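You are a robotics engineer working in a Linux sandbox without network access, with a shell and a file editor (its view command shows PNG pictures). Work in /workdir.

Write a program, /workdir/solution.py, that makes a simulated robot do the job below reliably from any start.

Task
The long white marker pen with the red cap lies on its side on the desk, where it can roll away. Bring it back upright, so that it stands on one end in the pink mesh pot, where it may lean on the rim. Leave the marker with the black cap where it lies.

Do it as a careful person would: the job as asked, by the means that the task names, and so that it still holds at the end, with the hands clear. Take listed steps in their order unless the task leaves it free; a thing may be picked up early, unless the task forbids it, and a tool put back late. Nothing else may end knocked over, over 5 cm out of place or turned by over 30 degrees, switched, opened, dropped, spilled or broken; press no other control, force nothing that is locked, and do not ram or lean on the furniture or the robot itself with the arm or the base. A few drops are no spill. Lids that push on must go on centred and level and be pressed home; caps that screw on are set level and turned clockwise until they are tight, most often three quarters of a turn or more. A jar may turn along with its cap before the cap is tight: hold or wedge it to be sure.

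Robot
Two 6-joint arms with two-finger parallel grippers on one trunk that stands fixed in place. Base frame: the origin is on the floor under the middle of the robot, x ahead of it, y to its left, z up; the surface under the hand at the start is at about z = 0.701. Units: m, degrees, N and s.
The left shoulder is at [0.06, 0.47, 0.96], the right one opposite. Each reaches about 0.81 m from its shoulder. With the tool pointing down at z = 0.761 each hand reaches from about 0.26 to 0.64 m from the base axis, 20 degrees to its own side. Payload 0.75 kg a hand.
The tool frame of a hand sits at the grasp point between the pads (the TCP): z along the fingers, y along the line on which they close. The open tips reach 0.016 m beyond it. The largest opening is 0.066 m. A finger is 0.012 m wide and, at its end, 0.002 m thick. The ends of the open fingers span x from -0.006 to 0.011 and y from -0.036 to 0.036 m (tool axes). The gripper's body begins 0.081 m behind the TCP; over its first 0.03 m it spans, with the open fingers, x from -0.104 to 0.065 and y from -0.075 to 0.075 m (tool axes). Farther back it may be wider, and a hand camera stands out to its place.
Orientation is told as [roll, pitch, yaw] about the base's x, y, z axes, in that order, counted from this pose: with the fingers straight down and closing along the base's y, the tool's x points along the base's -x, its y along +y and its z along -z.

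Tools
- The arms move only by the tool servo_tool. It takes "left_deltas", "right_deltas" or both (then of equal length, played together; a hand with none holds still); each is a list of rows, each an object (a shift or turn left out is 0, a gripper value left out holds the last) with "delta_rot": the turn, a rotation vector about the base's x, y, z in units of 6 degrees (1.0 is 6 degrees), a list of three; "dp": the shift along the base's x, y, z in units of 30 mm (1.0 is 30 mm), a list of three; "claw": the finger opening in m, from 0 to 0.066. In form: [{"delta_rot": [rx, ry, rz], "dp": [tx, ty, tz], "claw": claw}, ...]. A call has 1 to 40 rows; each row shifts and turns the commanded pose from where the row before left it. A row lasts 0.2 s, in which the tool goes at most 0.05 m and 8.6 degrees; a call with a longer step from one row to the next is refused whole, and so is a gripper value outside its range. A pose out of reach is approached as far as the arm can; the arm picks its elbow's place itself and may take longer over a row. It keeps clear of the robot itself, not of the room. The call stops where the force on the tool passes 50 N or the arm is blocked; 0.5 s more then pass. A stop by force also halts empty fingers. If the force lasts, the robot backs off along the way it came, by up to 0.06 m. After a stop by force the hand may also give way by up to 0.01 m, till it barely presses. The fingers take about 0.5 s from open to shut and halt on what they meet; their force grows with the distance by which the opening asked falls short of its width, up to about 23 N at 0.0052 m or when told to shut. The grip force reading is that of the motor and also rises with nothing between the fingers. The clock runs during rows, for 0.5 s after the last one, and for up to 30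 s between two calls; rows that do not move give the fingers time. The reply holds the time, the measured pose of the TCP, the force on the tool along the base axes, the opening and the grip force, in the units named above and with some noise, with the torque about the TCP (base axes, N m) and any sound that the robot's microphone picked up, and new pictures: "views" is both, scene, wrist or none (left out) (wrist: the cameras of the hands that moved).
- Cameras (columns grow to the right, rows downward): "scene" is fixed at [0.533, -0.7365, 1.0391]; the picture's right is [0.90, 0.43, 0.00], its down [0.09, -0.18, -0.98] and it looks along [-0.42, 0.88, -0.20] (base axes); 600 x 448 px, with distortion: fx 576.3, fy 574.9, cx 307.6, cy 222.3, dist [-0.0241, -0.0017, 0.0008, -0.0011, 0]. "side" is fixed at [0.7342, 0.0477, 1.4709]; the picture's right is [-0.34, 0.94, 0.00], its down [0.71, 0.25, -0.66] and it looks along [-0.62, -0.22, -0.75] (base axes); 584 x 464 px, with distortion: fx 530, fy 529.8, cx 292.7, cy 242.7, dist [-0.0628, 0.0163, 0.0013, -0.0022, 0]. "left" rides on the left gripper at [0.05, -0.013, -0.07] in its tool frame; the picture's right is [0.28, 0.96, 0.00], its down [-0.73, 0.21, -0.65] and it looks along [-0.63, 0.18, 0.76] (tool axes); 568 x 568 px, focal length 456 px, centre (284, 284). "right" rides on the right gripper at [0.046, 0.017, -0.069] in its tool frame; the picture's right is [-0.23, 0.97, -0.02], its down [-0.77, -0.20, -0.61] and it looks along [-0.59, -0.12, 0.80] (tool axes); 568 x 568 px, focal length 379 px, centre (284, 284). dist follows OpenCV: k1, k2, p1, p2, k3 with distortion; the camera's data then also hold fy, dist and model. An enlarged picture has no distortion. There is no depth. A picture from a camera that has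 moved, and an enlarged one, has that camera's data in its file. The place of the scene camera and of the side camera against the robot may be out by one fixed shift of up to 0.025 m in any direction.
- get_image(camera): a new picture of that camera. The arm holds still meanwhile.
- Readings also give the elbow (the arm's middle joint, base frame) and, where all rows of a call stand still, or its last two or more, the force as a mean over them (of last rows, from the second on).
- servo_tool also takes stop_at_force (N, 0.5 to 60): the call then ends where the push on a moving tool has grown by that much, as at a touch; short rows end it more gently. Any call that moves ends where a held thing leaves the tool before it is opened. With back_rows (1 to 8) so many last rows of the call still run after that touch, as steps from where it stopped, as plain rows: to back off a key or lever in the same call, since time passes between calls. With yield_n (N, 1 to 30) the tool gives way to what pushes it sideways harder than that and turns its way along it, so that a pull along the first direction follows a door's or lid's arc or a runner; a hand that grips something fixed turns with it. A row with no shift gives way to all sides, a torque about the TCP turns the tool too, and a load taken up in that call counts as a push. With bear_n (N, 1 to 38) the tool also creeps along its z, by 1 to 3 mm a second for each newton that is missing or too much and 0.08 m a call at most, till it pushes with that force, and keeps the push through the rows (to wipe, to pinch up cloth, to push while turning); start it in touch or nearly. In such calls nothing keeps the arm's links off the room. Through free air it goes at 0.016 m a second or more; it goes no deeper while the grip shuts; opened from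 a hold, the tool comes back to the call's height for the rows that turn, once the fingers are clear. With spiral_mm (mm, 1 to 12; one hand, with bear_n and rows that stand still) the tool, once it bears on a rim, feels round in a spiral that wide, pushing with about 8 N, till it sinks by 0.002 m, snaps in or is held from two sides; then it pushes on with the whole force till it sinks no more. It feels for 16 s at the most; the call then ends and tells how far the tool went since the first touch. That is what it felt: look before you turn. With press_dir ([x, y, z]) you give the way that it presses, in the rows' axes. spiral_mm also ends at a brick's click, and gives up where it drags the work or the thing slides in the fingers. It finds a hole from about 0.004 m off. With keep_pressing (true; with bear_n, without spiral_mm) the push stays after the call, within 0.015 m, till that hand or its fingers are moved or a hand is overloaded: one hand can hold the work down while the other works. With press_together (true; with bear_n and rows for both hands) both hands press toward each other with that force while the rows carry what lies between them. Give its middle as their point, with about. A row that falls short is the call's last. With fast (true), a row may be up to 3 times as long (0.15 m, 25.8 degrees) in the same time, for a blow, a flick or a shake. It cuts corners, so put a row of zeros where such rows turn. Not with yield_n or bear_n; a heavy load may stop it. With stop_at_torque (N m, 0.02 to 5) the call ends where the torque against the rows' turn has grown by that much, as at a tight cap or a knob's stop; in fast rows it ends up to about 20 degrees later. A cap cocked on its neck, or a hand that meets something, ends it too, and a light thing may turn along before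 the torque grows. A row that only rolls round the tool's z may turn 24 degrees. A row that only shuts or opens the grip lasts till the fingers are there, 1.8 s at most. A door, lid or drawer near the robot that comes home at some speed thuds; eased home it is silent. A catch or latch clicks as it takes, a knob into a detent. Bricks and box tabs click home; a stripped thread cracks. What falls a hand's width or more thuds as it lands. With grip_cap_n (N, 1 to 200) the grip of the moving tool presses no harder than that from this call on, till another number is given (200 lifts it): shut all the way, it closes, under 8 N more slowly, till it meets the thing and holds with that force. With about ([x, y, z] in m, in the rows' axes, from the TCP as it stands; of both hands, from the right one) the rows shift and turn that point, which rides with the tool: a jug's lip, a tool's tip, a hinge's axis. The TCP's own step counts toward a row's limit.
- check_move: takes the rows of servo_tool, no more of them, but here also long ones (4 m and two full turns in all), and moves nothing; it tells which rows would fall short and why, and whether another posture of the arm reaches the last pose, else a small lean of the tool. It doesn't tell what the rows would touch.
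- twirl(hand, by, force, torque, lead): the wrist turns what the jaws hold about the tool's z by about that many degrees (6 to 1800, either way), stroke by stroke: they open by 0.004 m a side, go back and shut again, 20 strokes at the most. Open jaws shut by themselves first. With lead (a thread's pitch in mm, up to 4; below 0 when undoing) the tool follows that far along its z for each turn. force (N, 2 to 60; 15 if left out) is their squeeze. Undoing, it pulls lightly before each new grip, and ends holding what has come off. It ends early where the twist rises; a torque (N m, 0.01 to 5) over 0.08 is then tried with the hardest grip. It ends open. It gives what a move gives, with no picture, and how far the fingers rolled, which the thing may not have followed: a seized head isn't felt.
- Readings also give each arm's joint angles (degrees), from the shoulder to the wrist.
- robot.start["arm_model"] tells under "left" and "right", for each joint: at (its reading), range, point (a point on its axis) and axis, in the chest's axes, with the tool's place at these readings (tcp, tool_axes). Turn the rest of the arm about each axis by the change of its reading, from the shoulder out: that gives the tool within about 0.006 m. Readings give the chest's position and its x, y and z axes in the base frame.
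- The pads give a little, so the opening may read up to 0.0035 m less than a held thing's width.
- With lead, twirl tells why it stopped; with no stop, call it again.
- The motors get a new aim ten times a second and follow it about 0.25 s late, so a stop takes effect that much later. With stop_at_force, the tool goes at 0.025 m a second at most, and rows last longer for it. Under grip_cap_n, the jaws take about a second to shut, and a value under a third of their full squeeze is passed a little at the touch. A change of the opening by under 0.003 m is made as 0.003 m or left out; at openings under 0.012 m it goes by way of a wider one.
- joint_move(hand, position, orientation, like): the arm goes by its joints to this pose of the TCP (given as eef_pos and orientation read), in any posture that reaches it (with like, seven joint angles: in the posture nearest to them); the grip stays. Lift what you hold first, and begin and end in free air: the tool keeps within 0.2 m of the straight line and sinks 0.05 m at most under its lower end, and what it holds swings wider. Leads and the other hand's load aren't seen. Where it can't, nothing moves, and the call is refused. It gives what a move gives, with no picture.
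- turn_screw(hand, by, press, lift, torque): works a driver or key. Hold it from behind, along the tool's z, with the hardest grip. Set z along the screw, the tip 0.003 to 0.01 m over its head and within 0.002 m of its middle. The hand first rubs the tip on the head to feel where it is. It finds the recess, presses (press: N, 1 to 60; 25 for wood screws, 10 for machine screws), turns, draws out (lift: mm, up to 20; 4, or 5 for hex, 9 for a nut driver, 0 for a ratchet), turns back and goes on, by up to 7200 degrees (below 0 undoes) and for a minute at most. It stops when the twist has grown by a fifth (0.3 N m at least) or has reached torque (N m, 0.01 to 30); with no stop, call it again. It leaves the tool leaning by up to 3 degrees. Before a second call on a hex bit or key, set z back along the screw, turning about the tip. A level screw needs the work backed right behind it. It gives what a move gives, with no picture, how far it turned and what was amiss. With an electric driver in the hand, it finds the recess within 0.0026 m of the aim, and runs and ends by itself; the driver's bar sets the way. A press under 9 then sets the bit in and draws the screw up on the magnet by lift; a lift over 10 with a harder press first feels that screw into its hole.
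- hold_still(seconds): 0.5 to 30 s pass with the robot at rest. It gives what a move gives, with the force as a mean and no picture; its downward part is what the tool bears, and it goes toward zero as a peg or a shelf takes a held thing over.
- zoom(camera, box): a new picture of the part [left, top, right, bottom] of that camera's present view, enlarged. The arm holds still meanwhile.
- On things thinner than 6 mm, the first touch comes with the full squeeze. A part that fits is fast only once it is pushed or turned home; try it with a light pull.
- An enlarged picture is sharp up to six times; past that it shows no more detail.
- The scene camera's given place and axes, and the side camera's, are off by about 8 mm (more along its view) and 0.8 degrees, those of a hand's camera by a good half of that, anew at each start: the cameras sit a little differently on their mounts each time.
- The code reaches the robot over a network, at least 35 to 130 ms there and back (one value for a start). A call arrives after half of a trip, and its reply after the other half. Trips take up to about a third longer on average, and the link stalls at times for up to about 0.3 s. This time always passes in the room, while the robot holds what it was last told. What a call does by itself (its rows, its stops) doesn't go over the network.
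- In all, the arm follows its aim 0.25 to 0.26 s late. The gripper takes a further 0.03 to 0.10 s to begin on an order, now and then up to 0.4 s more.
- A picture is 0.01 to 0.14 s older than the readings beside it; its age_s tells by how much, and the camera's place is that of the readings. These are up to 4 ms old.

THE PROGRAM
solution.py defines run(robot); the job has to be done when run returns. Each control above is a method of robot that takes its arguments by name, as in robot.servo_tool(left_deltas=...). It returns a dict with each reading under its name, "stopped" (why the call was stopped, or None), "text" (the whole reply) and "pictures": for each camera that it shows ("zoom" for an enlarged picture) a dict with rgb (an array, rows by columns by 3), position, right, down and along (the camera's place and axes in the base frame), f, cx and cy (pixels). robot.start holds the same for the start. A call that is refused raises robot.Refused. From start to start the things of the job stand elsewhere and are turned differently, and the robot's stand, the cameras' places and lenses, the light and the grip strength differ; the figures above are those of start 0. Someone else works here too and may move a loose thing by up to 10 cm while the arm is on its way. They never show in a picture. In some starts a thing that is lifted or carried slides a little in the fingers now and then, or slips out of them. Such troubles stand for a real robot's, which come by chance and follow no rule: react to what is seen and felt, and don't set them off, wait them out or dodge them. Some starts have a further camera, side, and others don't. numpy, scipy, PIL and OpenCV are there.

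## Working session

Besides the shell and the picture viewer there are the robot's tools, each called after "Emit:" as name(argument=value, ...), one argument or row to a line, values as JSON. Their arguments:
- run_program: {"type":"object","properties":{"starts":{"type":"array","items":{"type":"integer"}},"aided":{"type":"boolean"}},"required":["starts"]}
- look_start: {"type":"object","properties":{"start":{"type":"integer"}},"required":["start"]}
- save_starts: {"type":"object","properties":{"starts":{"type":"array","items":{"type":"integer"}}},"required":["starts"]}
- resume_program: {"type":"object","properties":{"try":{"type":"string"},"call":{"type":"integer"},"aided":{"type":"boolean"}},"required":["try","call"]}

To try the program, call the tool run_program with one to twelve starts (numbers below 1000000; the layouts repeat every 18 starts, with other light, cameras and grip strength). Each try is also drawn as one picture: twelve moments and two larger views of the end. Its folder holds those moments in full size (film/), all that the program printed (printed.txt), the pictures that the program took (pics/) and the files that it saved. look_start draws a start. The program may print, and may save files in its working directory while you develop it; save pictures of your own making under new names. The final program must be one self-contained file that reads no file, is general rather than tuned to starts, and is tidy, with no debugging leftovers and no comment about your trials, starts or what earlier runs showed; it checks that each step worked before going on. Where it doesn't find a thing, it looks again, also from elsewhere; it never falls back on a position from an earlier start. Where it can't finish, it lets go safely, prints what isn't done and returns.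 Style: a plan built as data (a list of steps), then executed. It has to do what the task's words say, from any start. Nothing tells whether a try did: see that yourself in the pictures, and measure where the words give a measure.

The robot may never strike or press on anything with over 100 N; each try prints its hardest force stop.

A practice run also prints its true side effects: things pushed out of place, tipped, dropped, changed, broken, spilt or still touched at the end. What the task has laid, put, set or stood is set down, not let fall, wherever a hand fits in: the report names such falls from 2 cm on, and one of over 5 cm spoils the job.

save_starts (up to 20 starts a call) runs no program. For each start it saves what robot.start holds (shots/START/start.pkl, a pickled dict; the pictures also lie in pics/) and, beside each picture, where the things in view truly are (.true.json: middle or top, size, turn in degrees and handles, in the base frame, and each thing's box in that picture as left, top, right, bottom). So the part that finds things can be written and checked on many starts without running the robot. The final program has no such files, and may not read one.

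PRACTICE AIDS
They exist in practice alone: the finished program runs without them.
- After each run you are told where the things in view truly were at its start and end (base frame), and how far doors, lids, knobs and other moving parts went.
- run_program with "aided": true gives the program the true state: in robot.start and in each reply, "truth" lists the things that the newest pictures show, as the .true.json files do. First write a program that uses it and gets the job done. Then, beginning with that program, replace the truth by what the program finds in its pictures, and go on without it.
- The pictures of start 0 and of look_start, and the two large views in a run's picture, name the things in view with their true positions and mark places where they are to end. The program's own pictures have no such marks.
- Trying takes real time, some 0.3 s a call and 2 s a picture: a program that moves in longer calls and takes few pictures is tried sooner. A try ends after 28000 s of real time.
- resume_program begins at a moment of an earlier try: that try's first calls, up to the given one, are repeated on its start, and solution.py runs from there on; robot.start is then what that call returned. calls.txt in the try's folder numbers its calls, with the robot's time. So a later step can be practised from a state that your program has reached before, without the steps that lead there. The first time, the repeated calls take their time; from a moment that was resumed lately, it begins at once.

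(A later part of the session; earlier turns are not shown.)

```bash
cd /workdir && cat src/d_belief.py src/e_plan.py
```

```text
# ---------------------------------------------------------------- what is where

@dataclass
class Thing:
    """A thing as located: its state, the ends of its axis (plug and cap, or foot and mouth)."""
    state: str
    ends: np.ndarray

    @property
    def middle(self):
        return self.ends.mean(0)

    @property
    def axis(self):
        return unit(self.ends[1] - self.ends[0])


class Calibration:
    """A running estimate of the desk's height, the marker's length and each camera's error.

    A camera's error is a turn and a shift of what carries it, and a shift on its mount. For a hand,
    the first two also tell how far its true pose is from its readings; they fade as the posture changes.
    """

    def __init__(self, cameras, arms):
        self.arms = {arm.name: arm for arm in arms}
        self.postures = {arm.name: arm.posture for arm in arms}
        self.slots = {name: 2 + 9 * i + np.arange(9) for i, name in enumerate(cameras)}
        hand, fixed = [0.04] * 3 + [0.004] * 3 + [0.003] * 3, [0.01] * 3 + [0.002] * 3 + [0.005, 0.005, 0.01]
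        self.spread = np.concatenate([[0.08, 0.015]] + [hand if name in self.arms else fixed for name in cameras])
        self.mean = np.append([0.75, 0.135], np.zeros(9 * len(cameras)))
        self.cov = np.diag(self.spread ** 2)
        for i in range(3, 6):
            shared = [slots[i] for name, slots in self.slots.items() if name not in self.arms]
            self.cov[np.ix_(shared, shared)] += 0.011 ** 2

    @property
    def desk(self):
        return self.mean[0]

    @property
    def length(self):
        return self.mean[1]

    @property
    def doubt(self):
        return 0.17 + 1.5 * np.sqrt(self.cov[1, 1]) / self.length

    def true_pose(self, arm, state=None):
        error = (self.mean if state is None else state)[self.slots[arm.name]]
        return arm.place + error[3:6], turn(error[:3]) @ arm.axes

    def camera_pose(self, view, state=None):
        error = (self.mean if state is None else state)[self.slots[view.name]]
        twist = turn(error[:3])
        place = view.pivot + error[3:6] + twist @ (view.given_place - view.pivot + view.given_axes @ error[6:])
        return place, twist @ view.given_axes

    def age(self):
        """Loosens the estimate for what has moved since the last look."""
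        kept = np.ones_like(self.mean)
        for name, arm in self.arms.items():
            kept[self.slots[name][:6]] = np.exp(-np.linalg.norm(arm.posture - self.postures[name]) / 3)
            self.postures[name] = arm.posture
        self.mean = self.mean * kept
        self.cov = self.cov * np.outer(kept, kept) + np.diag((1 - kept ** 2 + 0.0004) * self.spread ** 2)

    def touched_desk(self, arm):
        """Takes in that this hand's fingertips are on the desk."""
        self.age()
        place, axes = self.true_pose(arm)
        tips = place[2] + (FINGER_TIP @ axes[2]).min() - abs(axes[2, 1]) * arm.width / 2
        row = np.zeros_like(self.mean)
        row[0], row[self.slots[arm.name][5]] = 1, -1
        gain = self.cov @ row / (row @ self.cov @ row + 0.0012 ** 2)
        self.mean = self.mean + gain * (tips - self.desk)
        self.cov = self.cov - np.outer(gain, row @ self.cov)

    def misfit(self, state, ends, sighting):
        """How far a thing's ends are from where a picture shows them, in standard deviations."""
        view, seen = sighting.view, sighting.ends
        place, axes = self.camera_pose(view, state)
        ends = (ends - place) @ axes / state[1]
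        far = np.linalg.norm(seen, axis=1)
        sideways = (0.006 / far + 0.8 / view.focal[0]) * np.where(view.shows(seen[None])[0], 1, 4)
        depth = np.log(np.linalg.norm(ends, axis=1).mean() / far.mean()) / (0.015 + 2 * far.mean() / view.focal[0])
        vague = 1 + max(sighting.shape.sure_score + 0.03 - sighting.score, 0) / 0.07
        return np.append((unit(ends) - unit(seen)) / sideways[:, None], depth) / vague

    def strain(self, state, ends, guess, grip):
        """How far a thing's ends are from what its state allows, in standard deviations."""
        desk, length = state[:2]
        size = [(np.linalg.norm(ends[1] - ends[0]) - guess.shape.length * length) / 0.0003]
        if guess.state == 'standing':
            return np.append(size, [*(ends[1] - ends[0])[:2] / 0.0005, (ends[0, 2] - desk) / 0.0005])
        if guess.state == 'lying':
            return np.append(size, (ends[:, 2] - desk - np.array([BARREL_RADIUS, CAP_RADIUS]) * length) / 0.001)
        if guess.state == 'held':
            place, axes = self.true_pose(grip.arm, state)
            free, held = (ends[::grip.end] - place) @ axes
            return np.concatenate([size, (held - grip.tip + length * grip.way) / [0.008, 0.002, 0.008],
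                                   (free - grip.tip) / [0.02, 0.005, 0.02]])
        return np.append(size, (ends.mean(0) - guess.middle) / 0.05)

    def locate(self, findings, grip):
        """Fits the things and the calibration to the sightings, leaving out those that do not fit."""
        count = len(self.mean)
        whiten = np.linalg.inv(np.linalg.cholesky(self.cov))

        def residuals(state):
            parts = [whiten @ (state[:count] - self.mean)]
            for ends, (guess, group) in zip(state[count:].reshape(-1, 2, 3), findings):
                parts.append(self.strain(state, ends, guess, grip))
                for sighting in group:
                    misfit = self.misfit(state, ends, sighting)
                    parts.append(misfit / (1 + misfit @ misfit / 16) ** 0.25)
            return np.concatenate(parts)

        state = [self.mean]
        for guess, group in findings:
            best = max(group, key=lambda s: s.score)
            half = best.axis() * guess.shape.length * self.length / 2
            state += [best.middle(self.length) - half, best.middle(self.length) + half]
        state = np.concatenate(state)
        while True:
            fit = least_squares(residuals, state, x_scale='jac', ftol=1e-4, max_nfev=40)
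            state, places = fit.x, fit.x[count:].reshape(-1, 2, 3)
            misfits = [(np.linalg.norm(self.misfit(state, ends, sighting)), group, i)
                       for ends, (_, group) in zip(places, findings) if len(group) > 1
                       for i, sighting in enumerate(group)]
            worst, group, i = max(misfits, key=lambda m: m[0], default=(0, None, None))
            if worst < 6:
                break
            del group[i]
        self.mean, self.cov = state[:count], np.linalg.inv(fit.jac.T @ fit.jac)[:count, :count]
        return [Thing(guess.state, ends) for ends, (guess, _) in zip(places, findings)]


class Clutter:
    """What else stands on the desk, carved out of the pictures.

    Space is free where some camera sees bare desk through it, and so is all that lies above it.
    """

    CELL, CORNER, COUNTS, TALLEST = 0.01, np.array([0.1, -0.75]), (80, 150, 30), 20

    def __init__(self, views, arms, calibration, marker, pot):
        self.origin = np.append(self.CORNER, calibration.desk + self.CELL / 2)
        cells = self.origin + self.CELL * np.moveaxis(np.indices(self.COUNTS[:2] + (self.TALLEST,)), 0, -1)
        seen, free = np.zeros((2,) + cells.shape[:3], bool)
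        for view in views:
            points = view.local(cells).reshape(self.COUNTS[0], -1, 3)
            shown = view.sample(self.unhidden(view, arms), points, cv2.INTER_NEAREST) > 0
            margin = view.sample(cv2.distanceTransform(view.bare().astype(np.uint8), cv2.DIST_L2, 3), points)
            seen |= shown.reshape(seen.shape)
            free |= (shown & (margin * points[..., 2] / view.focal[0] > 0.008)).reshape(seen.shape)
        ground, length = cells[:, :, 0], calibration.length
        along = np.clip((ground - marker.ends[0]) @ marker.axis, 0, length)[..., None]
        free[np.linalg.norm(ground - marker.ends[0] - along * marker.axis, axis=2) < 0.03] = True
        at_pot = np.linalg.norm(ground - pot.ends[0], axis=2) < POT_RADIUS * length + 0.025
        solid = np.zeros(self.COUNTS, bool)
        solid[..., :self.TALLEST] = np.logical_and.accumulate(~free, axis=2) & (seen[..., 0] & ~at_pot)[..., None]
        solid[..., 0] = solid[..., 1]
        self.distances = ndimage.distance_transform_edt(~solid) * self.CELL
        self.elbowroom = ndimage.distance_transform_edt(free[..., 0] & (ground[..., 0] > BEAM_FRONT + 0.06)) * self.CELL

    @staticmethod
    def unhidden(view, arms):
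        mask = view.open.copy()
        for arm in arms:
            if arm.name != view.name:
                for centre, radius in zip(*arm.balls(arm.posture, arm.width)):
                    point = view.local(centre)
                    if point[2] > 0.05:
                        size = int((radius + 0.01) * view.focal[0] / point[2])
                        cv2.circle(mask, view.pixels(point).astype(int).tolist(), size, 0, -1)
        return mask

    def distance(self, points):
        return ndimage.map_coordinates(self.distances, ((points - self.origin) / self.CELL).T, order=1, mode='nearest')

    def bare_around(self, points):
        """How far the desk is seen to be bare around each point."""
        return ndimage.map_coordinates(self.elbowroom, ((points - self.origin) / self.CELL).T[:2], order=1)


class World:
    """The arms and what is known of the things at present."""

    def __init__(self, robot):
        self.robot = robot
        self.arms = [Arm(robot, 'left'), Arm(robot, 'right')]
        self.cameras = [name for name in ('scene', 'side') if name in robot.start['pictures']] + ['left', 'right']
        self.calibration = Calibration(self.cameras, self.arms)
        self.marker = self.pot = self.clutter = self.grip = None
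        self.views = []

    def other(self, arm):
        return self.arms[arm is self.arms[0]]

    def look(self, marker_guesses, pot_guesses, cameras=None):
        """Takes new pictures and returns the marker and the pot as located in them, or None for each."""
        calibration, self.views = self.calibration, []
        reply = self.robot.hold_still(seconds=0.5)
        for arm in self.arms:
            arm.read(reply)
        calibration.age()
        pictures = {name: self.robot.get_image(camera=name)['pictures'][name] for name in cameras or self.cameras}
        for name, picture in pictures.items():
            self.views.append(View(name, picture, calibration.desk, calibration.arms.get(name)))
        self.place_cameras()
        pot = best_supported(self.views, pot_guesses, calibration.length, calibration.doubt)
        if callable(marker_guesses):
            marker_guesses = marker_guesses(pot[1])
        marker = best_supported(self.views, marker_guesses, calibration.length, calibration.doubt)
        findings = [finding for finding in (marker, pot) if finding[1]]
        things = calibration.locate(findings, self.grip) if findings else []
        self.place_cameras()
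        marker, pot = (things.pop(0) if group else None for _, group in (marker, pot))
        self.marker, self.pot = marker or self.marker, pot or self.pot
        return marker, pot

    def place_cameras(self):
        for view in self.views:
            view.place, view.axes = self.calibration.camera_pose(view)

    def risk(self, arm, posture, width, grip=None, wanted=0.03):
        """A cost for coming nearer than wanted to the desk, the beam, the pot or other things."""
        centres, radii = arm.balls(posture, width)
        desk, length = self.calibration.desk, self.calibration.length
        if grip:
            place, axes = arm.forward(posture)[:2]
            marker = place + (grip.tip - np.outer([0.05, 0.3, 0.55], grip.way) * length) @ axes.T
            centres, radii = np.vstack([centres, marker]), np.append(radii, [0.01] * 3)
        beam = np.hypot(np.maximum(centres[:, 0] - BEAM_FRONT, 0),
                        np.maximum(np.abs(centres[:, 2] - BEAM_HEIGHT) - BEAM_HALF, 0))
        off = centres - self.pot.ends[1]
        pot = np.hypot(np.maximum(np.hypot(off[:, 0], off[:, 1]) - POT_RADIUS * length, 0), np.maximum(off[:, 2], 0))
        gaps = np.array([(beam - radii).min(), (pot - radii).min() + 0.01, (centres[:, 2] - desk - radii)[6:].min() + 0.015,
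                         (self.clutter.distance(centres) - radii).min() + 0.008])
        return 8 * float((np.maximum(1 - gaps / wanted, 0) ** 2).sum())

    def crowding(self, arm, posture, other_postures):
        """A cost for coming near the other arm in any of the given postures."""
        centres, radii = arm.balls(posture, WIDE)
        gap = np.inf
        for other in other_postures:
            others, sizes = self.other(arm).balls(other, WIDE)
            gap = min(gap, (np.linalg.norm(centres[:, None] - others, axis=2) - radii[:, None] - sizes).min())
        return 8 * max(1 - gap / 0.07, 0) ** 2


# ---------------------------------------------------------------- choosing grips and ways

HOVER = 0.1
ABOVE_RIM = 0.06


@dataclass
class Grip:
    """How a hand holds the marker.

    end is 1 where the cap's end is in the hand and -1 for the plug's; tip is the free end and way the
    direction to it, both in the tool frame.
    """
    arm: Arm
    end: int
    tip: np.ndarray
    way: np.ndarray

    def tool_pose(self, tip, way, closing):
        """The tool pose that puts the free end at tip, pointing along way, the jaws along closing."""
        axes = frame(way, closing) @ frame(self.way, np.array([0.0, 1.0, 0.0])).T
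        return tip - axes @ self.tip, axes

    def level_pose(self, marker):
        """The tool pose at which the held marker lies as the given one does."""
        way = -self.end * unit(marker.axis * FLAT)
        return self.tool_pose(marker.ends[::self.end][0], way, np.sign(self.way[0]) * np.cross(way, UP))

    def approach(self, axes):
        """The side to come from so that the hand's camera has the marker in view."""
        return UP if self.way[0] > 0 else -axes[:, 2]

    def held_ends(self, place, axes, length):
        return (place + np.array([self.tip, self.tip - length * self.way]) @ axes.T)[::self.end]


@dataclass
class Option:
    """A way to do part of the job, its cost and the postures above and at its goal."""
    cost: float
    grip: Grip = None
    above: np.ndarray = None
    at: np.ndarray = None


NO_OPTION = Option(np.inf)


def cheapest(options):
    return min(options, key=lambda option: option.cost, default=NO_OPTION)


def grips(world, leans, insets):
    """Grips with the fingers leaning along the marker, inset from one end, each with a cost."""
    length = world.calibration.length
    for arm, end, facing, lean, inset in itertools.product(world.arms, (1, -1), (-1, 1), leans, insets):
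        way = np.array([facing * np.cos(lean), 0, np.sin(lean)])
        down = np.array([-facing * np.sin(lean), 0, np.cos(lean)])
        pad = FINGER_TIP.mean(0) * [1, 0, 0]
        pad[2] = ((FINGER_TIP @ down).max() - BARREL_RADIUS * length - pad @ down) / down[2]
        yield Option(1.5 * (facing > 0) + 0.8 * (end < 0) + 3 * abs(lean - leans[0]) + 10 * abs(inset - insets[0]),
                     Grip(arm, end, pad + (length - inset) * way, way))


def descent(world, grip, pose, offset, width):
    """The option of coming to a tool pose from an offset."""
    arm, (place, axes) = grip.arm, pose
    at = arm.inverse(place, axes)
    above = None if at is None else arm.inverse(place + offset, axes)
    if above is None or np.abs(above - at).max() > 1.2:
        return NO_OPTION
    cramped = max(1 - min(arm.room(at), arm.room(above)) / 0.25, 0)
    return Option(world.risk(arm, at, width) + world.risk(arm, above, width) + 4 * cramped ** 2, grip, above, at)


def level_option(world, grip, marker):
    """The option of taking up, or laying down, a marker that lies as given."""
    pose = grip.level_pose(marker)
    return descent(world, grip, pose, HOVER * grip.approach(pose[1]), ASTRIDE)


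def pot_options(world, grip):
    """The options of lowering the marker into the pot, with the hand on any side of it."""
    length = world.calibration.length
    floor, drop = world.pot.ends[0] + POT_FLOOR * length * UP, (POT_HEIGHT * length + ABOVE_RIM) * UP
    options = [descent(world, grip, grip.tool_pose(floor, -UP, closing), drop, LOOSE) for closing in headings(48)]
    return [option for option in options if option.grip]


def nearest_option(options, posture):
    return cheapest(replace(option, cost=option.cost + 0.6 * np.abs(option.above - posture).max()) for option in options)


def direct_way(world, marker, pot_ways):
    """The best pick of a lying marker by a hand that can also stand it in the pot, and that placing."""
    best = NO_OPTION, NO_OPTION
    for choice, options in pot_ways:
        pick = level_option(world, choice.grip, marker)
        if pick.grip:
            placing = nearest_option(options, pick.above)
            pick.cost += choice.cost + placing.cost
            if pick.cost < best[0].cost:
                best = pick, placing
    return best


def resting_places(world):
    """Poses in which the marker could lie on bare desk, the roomiest places only, each with a cost."""
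    length = world.calibration.length
    height = world.calibration.desk + BARREL_RADIUS * length
    spots = np.array(list(itertools.product(np.arange(0.3, 0.55, 0.04), np.arange(-0.24, 0.25, 0.04), [height])))
    spots = spots[np.linalg.norm((spots - world.pot.middle) * FLAT, axis=1) > length]
    spots = spots[np.argsort(0.25 * np.abs(spots[:, 1]) - np.minimum(world.clutter.bare_around(spots), 0.09))[:30]]
    for spot, axis in itertools.product(spots, headings(12)):
        line = spot + np.outer(np.linspace(-0.5, 0.5, 5), axis) * length
        room = world.clutter.bare_around(line).min()
        if room > 0.02:
            yield 6 * max(1 - room / 0.07, 0), Thing('lying', line[[0, -1]])


def relay_way(world, pot_ways):
    """The best pick and laying down that bring the marker to where there is a direct way."""
    picks = []
    for choice in grips(world, (0.17, 0.0, 0.35, 0.52), (0.4 * world.calibration.length, 0.022)):
        pick = level_option(world, choice.grip, world.marker)
        if pick.grip:
            picks.append(replace(pick, cost=pick.cost + choice.cost))
    picks = sorted(picks, key=lambda option: option.cost)[:6]
    places = [(cost + direct_way(world, place, pot_ways)[0].cost, place) for cost, place in resting_places(world)]
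    best = NO_OPTION, NO_OPTION
    for pick, (cost, place) in itertools.product(picks, sorted(places, key=lambda entry: entry[0])[:40]):
        laying = level_option(world, pick.grip, place)
        if laying.grip:
            cost += pick.cost + nearest_option([laying], pick.above).cost
            if cost < best[0].cost:
                best = replace(pick, cost=cost), laying
    return best


def lookout(arm, target, height, back=0.25, swing=0.0):
    """A posture in which the hand's camera looks at a target from some way back, or None."""
    facing = about_z(swing) @ unit((target - arm.shoulder) * FLAT)
    place = (target - back * facing) * FLAT + height * UP
    tilt = np.clip(np.arctan2(back + 0.05, height + 0.07 - target[2]) - 0.6, 0, 0.5)
    axes = np.column_stack([-facing, np.cross(UP, facing), -UP]) @ about_y(-tilt)
    return arm.inverse(place, axes) if place[0] > 0.15 else None


def watch_post(world, arm, target, busy):
    """A lookout on a target for the idle arm, clear of the other arm's busy postures."""
    options = []
    for back, swing, height in itertools.product((0.25, 0.32, 0.4, 0.5), (0, 0.4, -0.4, 0.8, -0.8), (0.3, 0.38)):
        posture = lookout(arm, target, world.calibration.desk + height, back, swing)
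        if posture is not None:
            cost = world.crowding(arm, posture, busy) + world.risk(arm, posture, WIDE, wanted=0.06)
            options.append(Option(cost + 4 * back + abs(swing) + 3 * height, at=posture))
    return cheapest(options).at


def route(world, arm, goal):
    """Postures that lead to a goal, over a hump where the plain way comes too near something."""
    def raised(posture, height):
        place, axes = arm.forward(posture)[:2]
        higher = arm.inverse(place + height * UP, axes, 0.02)
        if higher is None or np.abs(higher - posture).max() > 1.0:
            higher = posture - [0, height / np.linalg.norm((place - arm.shoulder) * FLAT), 0, 0, 0, 0]
        return higher

    def cost(postures):
        total = 0.0
        for start, end in itertools.pairwise([arm.posture] + postures):
            span = np.abs((end - start) * [1, 1, 1, 0.4, 0.4, 0.4]).max()
            samples = np.linspace(start, end, int(span / 0.05) + 2)
            total += span * np.mean([0.3 + world.risk(arm, q, arm.width, held, 0.05)
                                     + world.crowding(arm, q, [world.other(arm).posture]) for q in samples])
        return total

    if world.clutter is None:
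        return [goal]
    held = world.grip if world.grip and world.grip.arm is arm else None
    ways = [[goal]]
    for height in (0.04, 0.08, 0.14):
        first, middle, last = (raised(q, height) for q in np.linspace(arm.posture, goal, 3))
        ways += [[middle, goal], [first, goal], [last, goal], [first, last, goal]]
    return min(ways, key=cost)
```

```bash
cd /workdir && cat src/f_steps.py dev/trailer.py; cat runs/007_start4/trace.txt
```

```text
# ---------------------------------------------------------------- guesses

def lying_near(middle, reach):
    return Guess(MARKER, 'lying', middle, reach, UP, np.pi / 2, 0.07)


def pot_near(middle, reach):
    return Guess(POT, 'standing', middle, reach, UP, 0.0, 0.06)


def look_at_lying(world, cameras=None):
    """Looks for the lying marker, and the pot, about where they were."""
    marker, _ = world.look([lying_near(world.marker.middle, NEARBY)], [pot_near(world.pot.middle, NEARBY)], cameras)
    if marker is None:
        raise Setback('the marker is not seen where it was')
    return marker


def look_at_held(world):
    """Looks at the marker in the hand and at the pot, and brings the grip up to date."""
    grip, calibration = world.grip, world.calibration
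    held = Thing('held', grip.held_ends(*calibration.true_pose(grip.arm), calibration.length))
    marker, pot = world.look([Guess(MARKER, 'held', held.middle, (0.03,) * 3, held.axis, 0.0, 0.25)],
                             [pot_near(world.pot.middle, NEARBY)])
    check_held(world)
    if marker:
        place, axes = calibration.true_pose(grip.arm)
        free, gripped = (marker.ends[::grip.end] - place) @ axes
        world.grip = replace(grip, tip=free, way=unit(free - gripped))
    return marker, pot


NEARBY = (0.13, 0.13, 0.015)
LOOKOUTS = [((0.42, 0.11), (0.42, -0.11)), ((0.4, -0.02), (0.38, -0.3)), ((0.45, 0.3), (0.4, 0.02)),
            ((0.58, 0.16), (0.55, -0.16)), ((0.5, 0.45), (0.48, -0.45))]


# ---------------------------------------------------------------- steps

def travel(world, arm, goal, claw=None):
    """Takes an arm to a posture and checks that it got there."""
    arm.follow(route(world, arm, goal), 0.028 if world.grip else 0.035, claw)
    place, axes = arm.forward(goal)[:2]
    if np.linalg.norm(place - arm.place) > 0.05 or np.linalg.norm(turn_vector(axes @ arm.axes.T)) > 0.2:
        arm.aim = arm.place, arm.axes
        raise Setback(f'the {arm.name} hand did not get where it was sent')


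def steer(world, arm, place, axes):
    """Moves the hand's true pose, as far as it is known, to the given one."""
    true_place, true_axes = world.calibration.true_pose(arm)
    arm.shift(place - true_place, turn_vector(axes @ true_axes.T))


def holds_marker(world, arm):
    return 0.07 < arm.width / world.calibration.length < 0.19


def check_held(world):
    if not holds_marker(world, world.grip.arm):
        raise Setback('the marker is not between the fingers')


def survey(world):
    """Finds the marker and the pot, from one pair of lookouts after another, and maps the rest."""
    calibration = world.calibration

    def marker_guesses(pot_sightings):
        guesses = [lying_near(middle, anywhere)]
        if pot_sightings and world.pot:
            inside = np.mean([s.middle(calibration.length) for s in pot_sightings], 0) + 0.15 * calibration.length * UP
            guesses += [Guess(MARKER, 'potted', inside, (0.03,) * 3, pole, 0.0, 0.35) for pole in (UP, -UP)]
        return guesses

    for targets in LOOKOUTS:
        middle = np.array([0.43, 0.0, calibration.desk + 0.01])
        anywhere = (0.35, 0.6, 0.02 if world.pot else 0.07)
        height = calibration.desk + 0.33 if world.pot else max(1.1, *(arm.place[2] for arm in world.arms))
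        for arm, target in sorted(zip(world.arms, targets), key=lambda entry: entry[0].place[2]):
            posture = lookout(arm, np.append(target, calibration.desk), height)
            if posture is not None:
                travel(world, arm, posture, WIDE)
        marker, pot = world.look(marker_guesses, [pot_near(middle + 0.04 * UP, anywhere)])
        if marker and pot:
            world.clutter = Clutter(world.views, world.arms, calibration, marker, pot)
            return
    raise Setback('the marker is not to be seen' if pot else 'the pot is not to be seen')


def post_watcher(world, arm, target, busy):
    """Puts the idle hand out of the way, with its camera on the target."""
    posture = watch_post(world, arm, target, busy)
    if posture is not None:
        travel(world, arm, posture)


def hover_over_marker(world, pick):
    travel(world, pick.grip.arm, pick.above, ASTRIDE)


def straddle_marker(world, pick):
    """Brings the open fingers down on both sides of the marker until they touch the desk."""
    grip, arm, planned = pick.grip, pick.grip.arm, world.marker
    for heights in ((0.055, 0.034), (0.018, 0.008)):
        marker = look_at_lying(world)
        if np.linalg.norm(marker.ends - planned.ends, axis=1).max() > 0.03:
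            raise Setback('the marker has moved')
        place, axes = grip.level_pose(marker)
        if heights[0] < 0.03 and np.linalg.norm((place - world.calibration.true_pose(arm)[0]) * FLAT) > 0.014:
            raise Setback('the fingers are not over the marker')
        for height in heights:
            steer(world, arm, place + height * UP, axes)
    if not arm.feel_down(0.03):
        raise Setback('the fingers do not find the desk')
    if world.calibration.true_pose(arm)[0][2] > place[2] + 0.011:
        raise Setback('the fingers stop above the desk')
    world.calibration.touched_desk(arm)


def grip_marker(world, pick):
    """Shuts the fingers and checks by their opening and by sight that they have the marker as planned."""
    pick.grip.arm.set_jaws(0.0)
    world.grip = pick.grip
    try:
        check_held(world)
        if look_at_held(world)[0] is None:
            raise Setback('what the fingers hold is not seen to be the red marker')
        if abs((world.grip.tip - pick.grip.tip) @ pick.grip.way) > 0.011:
            raise Setback('the fingers have the marker at the wrong place')
    except Setback:
        world.grip = None
        raise


def lift_marker(world):
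    world.grip.arm.rise(0.05)
    check_held(world)


def carry_over_pot(world):
    """Turns the marker upright on the way to a place above the pot."""
    arm = world.grip.arm
    placing = nearest_option(pot_options(world, world.grip), arm.posture)
    if placing.cost > TOO_RISKY:
        raise Setback('the hand cannot get over the pot as it holds the marker')
    travel(world, arm, placing.above)
    check_held(world)


def steer_tip(world, height):
    """Steers the upright marker's lower end to a height above the pot's foot, on the pot's axis."""
    grip = world.grip
    closing = world.calibration.true_pose(grip.arm)[1][:, 1]
    steer(world, grip.arm, *grip.tool_pose(world.pot.ends[0] + height * UP, -UP, closing))
    check_held(world)


def tip_from_pot(world):
    """How far the marker's free end is from the pot's axis, and how high above its foot."""
    place, axes = world.calibration.true_pose(world.grip.arm)
    off = place + axes @ world.grip.tip - world.pot.ends[0]
    return np.hypot(*off[:2]), off[2]


def aim_at_pot(world):
    """Lines the marker up with the pot's mouth until the pictures show it there."""
    rim = POT_HEIGHT * world.calibration.length
    for _ in range(7):
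        marker, pot = look_at_held(world)
        aside, height = tip_from_pot(world)
        if marker is None or pot is None:
            continue
        if aside < 0.009 and height < rim + 0.04 and abs(marker.axis[2]) > 0.98:
            return
        if aside > 0.04 or abs(marker.axis[2]) < 0.95:
            world.grip.arm.rise(0.02)
            carry_over_pot(world)
        else:
            steer_tip(world, rim + 0.022)
    raise Setback('the marker is not seen to line up with the pot')


def lower_into_pot(world):
    """Lowers the marker until it stands on the pot's floor."""
    arm, length = world.grip.arm, world.calibration.length
    floor = POT_FLOOR * length
    for stage in range(12):
        height = tip_from_pot(world)[1]
        if height < floor + 0.016:
            break
        goal = max(height - 0.022, floor + 0.009)
        steer_tip(world, goal)
        if stage > 1 and tip_from_pot(world)[1] > height - 0.3 * (height - goal):
            break
    arm.feel_down(tip_from_pot(world)[1] - floor + 0.008)
    _, pot = look_at_held(world)
    aside, height = tip_from_pot(world)
    if pot is None or aside > POT_RADIUS * length or height > floor + 0.016:
        raise Setback('the marker is not seen to stand on the floor of the pot')


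def let_go(world):
    """Opens the fingers and lifts them clear of the marker."""
    arm, world.grip = world.grip.arm, None
    arm.set_jaws(LOOSE)
    if arm.width < LOOSE - 0.008:
        raise Setback('the fingers do not open')
    arm.rise(0.08)


def lay_marker(world, laying):
    """Carries the marker to a resting place and lowers it onto the desk."""
    arm = world.grip.arm
    travel(world, arm, laying.above)
    place, axes = arm.forward(laying.at)[:2]
    resting = Thing('lying', laying.grip.held_ends(place, axes, world.calibration.length))
    look_at_held(world)
    place, axes = world.grip.level_pose(resting)
    for height in (0.05, 0.025, 0.009):
        steer(world, arm, place + height * UP, axes)
    check_held(world)
    if not arm.feel_down(0.03):
        raise Setback('the marker does not come to rest on the desk')


# ---------------------------------------------------------------- the plan

GOOD_ENOUGH, TOO_RISKY, RELAY_COST = 5.0, 16.0, 1.5


@dataclass
class Step:
    name: str
    action: Callable
    arguments: tuple = ()


def make_plan(world):
    """The steps that stand the marker in the pot or, failing that, lay it where this becomes possible."""
    pot_ways = [(choice, pot_options(world, choice.grip)) for choice in grips(world, (0.52, 0.35), (0.021,))]
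    pot_ways = [(choice, options) for choice, options in pot_ways if options]
    pick, goal = direct_way(world, world.marker, pot_ways)
    target = world.pot.ends[1]
    delivery = [Step('carry the marker upright over the pot', carry_over_pot),
                Step('line it up with the pot', aim_at_pot),
                Step('lower it into the pot', lower_into_pot)]
    if pick.cost > GOOD_ENOUGH:
        relay_pick, laying = relay_way(world, pot_ways)
        if relay_pick.cost + RELAY_COST < pick.cost:
            pick, goal = relay_pick, laying
            target = pick.grip.arm.forward(laying.at)[0]
            delivery = [Step('lay the marker within better reach', lay_marker, (laying,))]
    if pick.cost > TOO_RISKY:
        raise Setback('no hand has a clear way to bring the marker to the pot')
    busy = [pick.at, *np.linspace(pick.above, goal.above, 5), goal.at]
    return [Step('post the idle hand to watch', post_watcher, (world.other(pick.grip.arm), target, busy)),
            Step('bring a hand over the marker', hover_over_marker, (pick,)),
            Step('lower the fingers around it', straddle_marker, (pick,)),
            Step('grip it', grip_marker, (pick,)),
            Step('lift it', lift_marker),
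            *delivery,
            Step('let go and lift the hand clear', let_go)]


def execute(world, plan):
    for step in plan:
        try:
            step.action(world, *step.arguments)
        except Setback as setback:
            raise Setback(f'{step.name}: {setback}') from setback


def put_back(world):
    """Lays a marker that is still in the hand on a bare part of the desk."""
    grip = world.grip
    aside, height = tip_from_pot(world)
    length = world.calibration.length
    grip.arm.rise(max(POT_HEIGHT * length + 0.04 - height, 0.02) if aside < length else 0.04)
    options = []
    for cost, place in resting_places(world):
        laying = level_option(world, grip, place)
        if laying.grip:
            options.append(replace(laying, cost=laying.cost + cost))
    laying = nearest_option(options, grip.arm.posture)
    if laying.grip is None:
        raise Setback('there is no place to lay the marker down')
    lay_marker(world, laying)


def clear_hand(world, arm):
    """Opens an empty hand that is down among the things and lifts it."""
    arm.set_jaws(max(LOOSE, min(arm.width, ASTRIDE)))
    arm.rise(0.08)


def safety_plan(world):
    """The steps that leave both hands empty and above the things."""
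    if world.grip and holds_marker(world, world.grip.arm):
        return [Step('lay the marker back on the desk', put_back), Step('let go and lift the hand clear', let_go)]
    world.grip = None
    return [Step(f'lift the {arm.name} hand clear', clear_hand, (arm,))
            for arm in world.arms if arm.place[2] < world.calibration.desk + 0.17]


def is_done(world):
    """Whether the marker was seen standing in the pot."""
    marker, length = world.marker, world.calibration.length
    foot = marker.ends[marker.ends[:, 2].argmin()] - world.pot.ends[0]
    return (marker.state == 'potted' and abs(marker.axis[2]) > 0.7
            and np.hypot(*foot[:2]) < POT_RADIUS * length and foot[2] < 0.25 * length)


def run(robot):
    world, trouble = World(robot), None
    for _ in range(ROUNDS):
        try:
            execute(world, safety_plan(world) + [Step('survey the desk', survey)])
            if is_done(world):
                print('Done: the red marker stands in the pot.')
                return
            execute(world, make_plan(world))
        except Setback as setback:
            trouble = setback
            print(f'Setback - {setback}')
    try:
        execute(world, safety_plan(world))
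    except Setback as setback:
        print(f'Setback - {setback}')
    print(f'Not done: the red marker is not seen to stand in the pot ({trouble}).')


# ---- development harness
import pickle as _pk, time as _tm
_run = run
_LOG = []
_NOSIDE = False
class _Spy:
    def __init__(s, robot):
        s.r = robot; s.start = dict(robot.start); s.Refused = robot.Refused; s.truth = {}; s.t = 0
        if _NOSIDE: s.start['pictures'] = {k: v for k, v in s.start['pictures'].items() if k != 'side'}
        _LOG.append(('start', {}, s.start))
    def __getattr__(s, name):
        def f(**kw):
            r = getattr(s.r, name)(**kw); _LOG.append((name, kw, r)); s.t = r.get('t', s.t)
            if r.get('pictures') and r.get('truth'): s.truth = r['truth']
            for l in r['text'].split('\n'):
                if 'reach' in l or 'sound' in l or 'stopped' in l or 'heard' in l: print('   !', s.t, l[:150])
            return r
        return f
def _hook(spy):
    np.set_printoptions(precision=1, suppress=True, linewidth=200)
    look0, loc0, exe0, plan0 = World.look, Calibration.locate, execute, make_plan
    info = {}
    def locate(self, findings, grip):
        before = [list(g) for _, g in findings]
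        out = loc0(self, findings, grip)
        info['s'] = ' | '.join(gu.state[:4] + ' ' + ' '.join(f"{s.view.name[:2]}{s.score * 100:.0f}{'' if any(s is x for x in g) else 'X'}" for s in b) for (gu, g), b in zip(findings, before))
        info['f'] = before
        return out
    def look(self, *a, **k):
        info['s'] = ''; info['f'] = []; t0 = _tm.process_time(); m, p = look0(self, *a, **k); c = self.calibration
        txt = f"  look t{spy.t} cpu{_tm.process_time() - t0:.1f} {info['s']}"
        th = spy.truth
        if th:
            txt += f" dL{(c.length - th[1]['size'][2] / POT_HEIGHT) * 1000:.1f} dz{(c.desk - th[1]['foot_top_z'][0]) * 1000:.1f}"
            if m: txt += f" m{(m.middle - th[0]['centre']) * 1000}"
            if p: txt += f" p{(p.middle - th[1]['centre']) * 1000}"
        else:
            txt += f" L{c.length * 1000:.1f} z{c.desk * 1000:.1f}" + (f" m{m.middle * 1000}" if m else '') + (f" p{p.middle * 1000}" if p else '')
        print(txt, 'eL', np.degrees(c.mean[c.slots['left'][:3]]), 'eR', np.degrees(c.mean[c.slots['right'][:3]]))
        if hasattr(spy.r, 'on_look') and 'on_look' in type(spy.r).__dict__: spy.r.on_look(self, info['f'], m, p)
        return m, p
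    def exe(world, plan):
        for st in plan:
            g = world.grip
            print(' step', st.name, spy.t, (f"tip{g.tip * 1000} lean{np.degrees(np.arcsin(g.way[2])):.0f} w{g.arm.width} pot{np.array(tip_from_pot(world)) * 1000}" if g else ''))
            exe0(world, [st])
    def plan(world):
        t0 = _tm.process_time(); p = plan0(world)
        for st in p:
            if st.action is straddle_marker:
                k = st.arguments[0]; print(f" PLAN {k.grip.arm.name} end{k.grip.end} way{k.grip.way} tip{k.grip.tip * 1000} cost{k.cost:.1f} steps{len(p)} cpu{_tm.process_time() - t0:.1f}")
        return p
    World.look, Calibration.locate = look, locate
    globals().update(execute=exe, make_plan=plan)
def run(robot):
    import contextlib, io, os
    spy = _Spy(robot); _hook(spy)
    if 'on_look' in type(robot).__dict__: return _run(spy)
    buf = io.StringIO()
    try:
        with contextlib.redirect_stdout(buf): _run(spy)
    finally:
        _pk.dump(_LOG, open('log.pkl', 'wb')); open('trace.txt', 'w').write(buf.getvalue())
        print('\n'.join(l[:110] for l in buf.getvalue().split('\n') if l[:1] not in ' '))
 step survey the desk 0 
  look t5.0 cpu2.3 lyin sc56 si76 le74 | stan sc45 si55 le53 ri58 dL-4.0 dz12.2 m[-0.8 -3.5 11.7] p[-4.7  2.1 10.6] eL [-0.9  1.3  0.2] eR [2.5 0.9 0.7]
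 PLAN left end-1 way[-0.9  0.   0.3] tip[-118.7    0.    53.2] cost2.3 steps9 cpu0.1
 step post the idle hand to watch 5.0 
 step bring a hand over the marker 9.3 
 step lower the fingers around it 11.7 
  look t12.8 cpu1.1 lyin sc56 si78 le74 | stan sc45 si55 ri59 dL-3.5 dz7.3 m[-4.2  1.8  6.6] p[-7.4  5.   6. ] eL [-1.5 -0.2  1.3] eR [2.4 1.6 1. ]
  look t17.0 cpu1.2 lyin sc55 si78 le76 | stan sc45 si55 ri59 dL-3.5 dz5.8 m[-6.3 -0.1  5.1] p[-9.5  4.2  4.5] eL [-2.3  0.   1.9] eR [2.2 2.  1.1]
 step grip it 25.4 
  look t27.8 cpu0.9 held sc48 si76 | stan sc45 si55 ri59 dL-2.8 dz1.3 m[-5.7  3.  -0.9] p[-9.   4.1  0.3] eL [-1.6  0.2  2. ] eR [2.  2.3 0.9]
 step lift it 27.8 tip[-119.2    1.1   51.5] lean19 w0.0179 pot[208.8   8.5]
 step carry the marker upright over the pot 30.2 tip[-119.2    1.1   51.5] lean19 w0.0179 pot[209.7  56. ]
 step line it up with the pot 36.3 tip[-119.2    1.1   51.5] lean19 w0.0178 pot[  4.3 170.3]
  look t37.3 cpu1.2 held sc66 si68 ri55X | stan sc48 si55 ri59 dL-2.7 dz2.1 m[ -4.9 -10.2   4.1] p[-10.2  -0.    1.1] eL [-1.4  0.9  1.3] eR [1.8 2.5 0.6]
  look t40.7 cpu1.1 held sc66 si70 ri53 | stan sc47 si53 ri57 dL-2.5 dz1.8 m[-8.3 -5.  -1. ] p[-8.9 -2.2  0.9] eL [-0.8  0.7  1.2] eR [1.9 2.7 0. ]
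 step lower it into the pot 40.7 tip[-132.9   -0.3   46.2] lean16 w0.0178 pot[  6.6 133.5]
  look t53.9 cpu1.2 held sc56 si47 ri41 | stan sc45 si50 ri50 dL-2.4 dz1.4 m[-9.7 -7.  -1.4] p[-9.3 -2.7  0.6] eL [-0.6  0.4  0.9] eR [1.8 2.8 0. ]
 step let go and lift the hand clear 53.9 tip[-130.3   -1.    47.2] lean16 w0.0179 pot[3.6 3.3]
 step survey the desk 58.2 
  look t67.1 cpu2.6 pott sc60 si46 le50 ri57 | stan sc45 si53 le50 ri55 dL-2.2 dz0.9 m[-10.   -6.1  -1.2] p[-9.2 -3.9  0.1] eL [-0.4  1.7 -0.9] eR [ 1.7  2.5 -0. ]
Done: the red marker stands in the pot.
```

```bash
cd /workdir && ls runs/ runs/007_start4 runs/007_start4/film; cat dev/tile.py; cat dev/summ.py; cat dev/draw.py
```

```text
runs/:
005_start0
006_start2
006_start4
007_start4

runs/007_start4:
calls.txt
film
film.png
log.pkl
pics
printed.txt
solution.py
trace.txt

runs/007_start4/film:
00_0s.png
01_5s.png
02_13s.png
03_17s.png
04_28s.png
05_28s.png
06_37s.png
07_41s.png
08_51s.png
09_54s.png
10_67s.png
11_67s.png
import sys,cv2,numpy as np
out=sys.argv[1]; n=int(sys.argv[2]); sz=int(sys.argv[3]); ims=[]
for f in sys.argv[4:]:
    im=cv2.imread(f); h,w=im.shape[:2]; k=sz/max(h,w); im=cv2.resize(im,(int(w*k),int(h*k)),interpolation=cv2.INTER_AREA)
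    c=np.zeros((sz,sz,3),np.uint8); c[:im.shape[0],:im.shape[1]]=im; cv2.putText(c,f.split('/')[-1][:-4],(4,16),0,0.55,(0,255,0),1); ims.append(c)
while len(ims)%n: ims.append(ims[0]*0)
cv2.imwrite(out,np.vstack([np.hstack(ims[i:i+n]) for i in range(0,len(ims),n)]))
import pickle,json,glob,sys,numpy as np
for s in sorted(int(x.split('/')[1]) for x in glob.glob('shots/*')):
    if len(sys.argv)>1 and s<int(sys.argv[1]): continue
    d=pickle.load(open(f'shots/{s}/start.pkl','rb'))
    print('==',s,list(d['pictures']),'L',d['left_eef_pos'],'R',d['right_eef_pos'],'scene',d['pictures']['scene']['position'],d['pictures']['scene']['along'], d['chest position'], d['arm_model']['left']['point'][1])
    th={}
    for c in d['pictures']:
        for t in json.load(open(f'shots/{s}/pics/000_{c}.true.json'))['things']:
            if t['name'] in('marker pen','pen pot'):
                th.setdefault((t['name'],tuple(t['centre']),tuple(t['size']),t['yaw'],tuple(t['foot_top_z'])),[]).append(c)
    for k,v in th.items(): print('   ',k,v)
import numpy as np, cv2
def draw(S,im,s,k=1,off=(0,0),col=None):
    v=s.view; a=S.unit(s.ends[1]-s.ends[0]); u=S.unit(np.cross(a,s.ends[0])); w=np.cross(a,u)
    t=np.linspace(0,2*np.pi,40)[:,None]
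    rings=[(0,S.PLUG_RADIUS),(S.CAP_START,S.CAP_RADIUS),(1,0.7*S.CAP_RADIUS)] if s.shape.name=='marker' else [(0,S.POT_RADIUS),(S.POT_HEIGHT,S.POT_RADIUS)]
    col=col or ((0,255,0) if s.shape.name=='marker' else (255,255,0))
    P=lambda X:np.clip(((v.pixels(X)+0.5-off)*k-0.5)*16,-1e6,1e6).astype(np.int32)
    for z,r in rings:
        cv2.polylines(im,[P(s.ends[0]+a*z+r*(u*np.cos(t)+w*np.sin(t)))],True,col,1,cv2.LINE_AA,4)
    if s.shape.name=='marker':
        for sg in(1,-1): cv2.polylines(im,[P(np.array([s.ends[0]+a*z+sg*r*u for z,r in [(0.06,S.BARREL_RADIUS),(0.6,S.BARREL_RADIUS)]]))],False,col,1,cv2.LINE_AA,4)
def crop(S,rgb,ss,c,half,txt,n=180):
    k=n/(2*half); off=np.array(c)-half
    M=np.array([[k,0,(0.5-off[0])*k-0.5],[0,k,(0.5-off[1])*k-0.5]]); im=cv2.warpAffine(np.ascontiguousarray(rgb[:,:,::-1]),M,(n,n),flags=cv2.INTER_CUBIC)
    for s in ss: draw(S,im,s,k,off)
    cv2.putText(im,txt,(2,12),0,0.42,(0,255,255),1); return im
def sheet(ims,n,out):
    ims=list(ims)
    while len(ims)%n: ims.append(ims[0]*0)
    cv2.imwrite(out,np.vstack([np.hstack(ims[i:i+n]) for i in range(0,len(ims),n)]))
```

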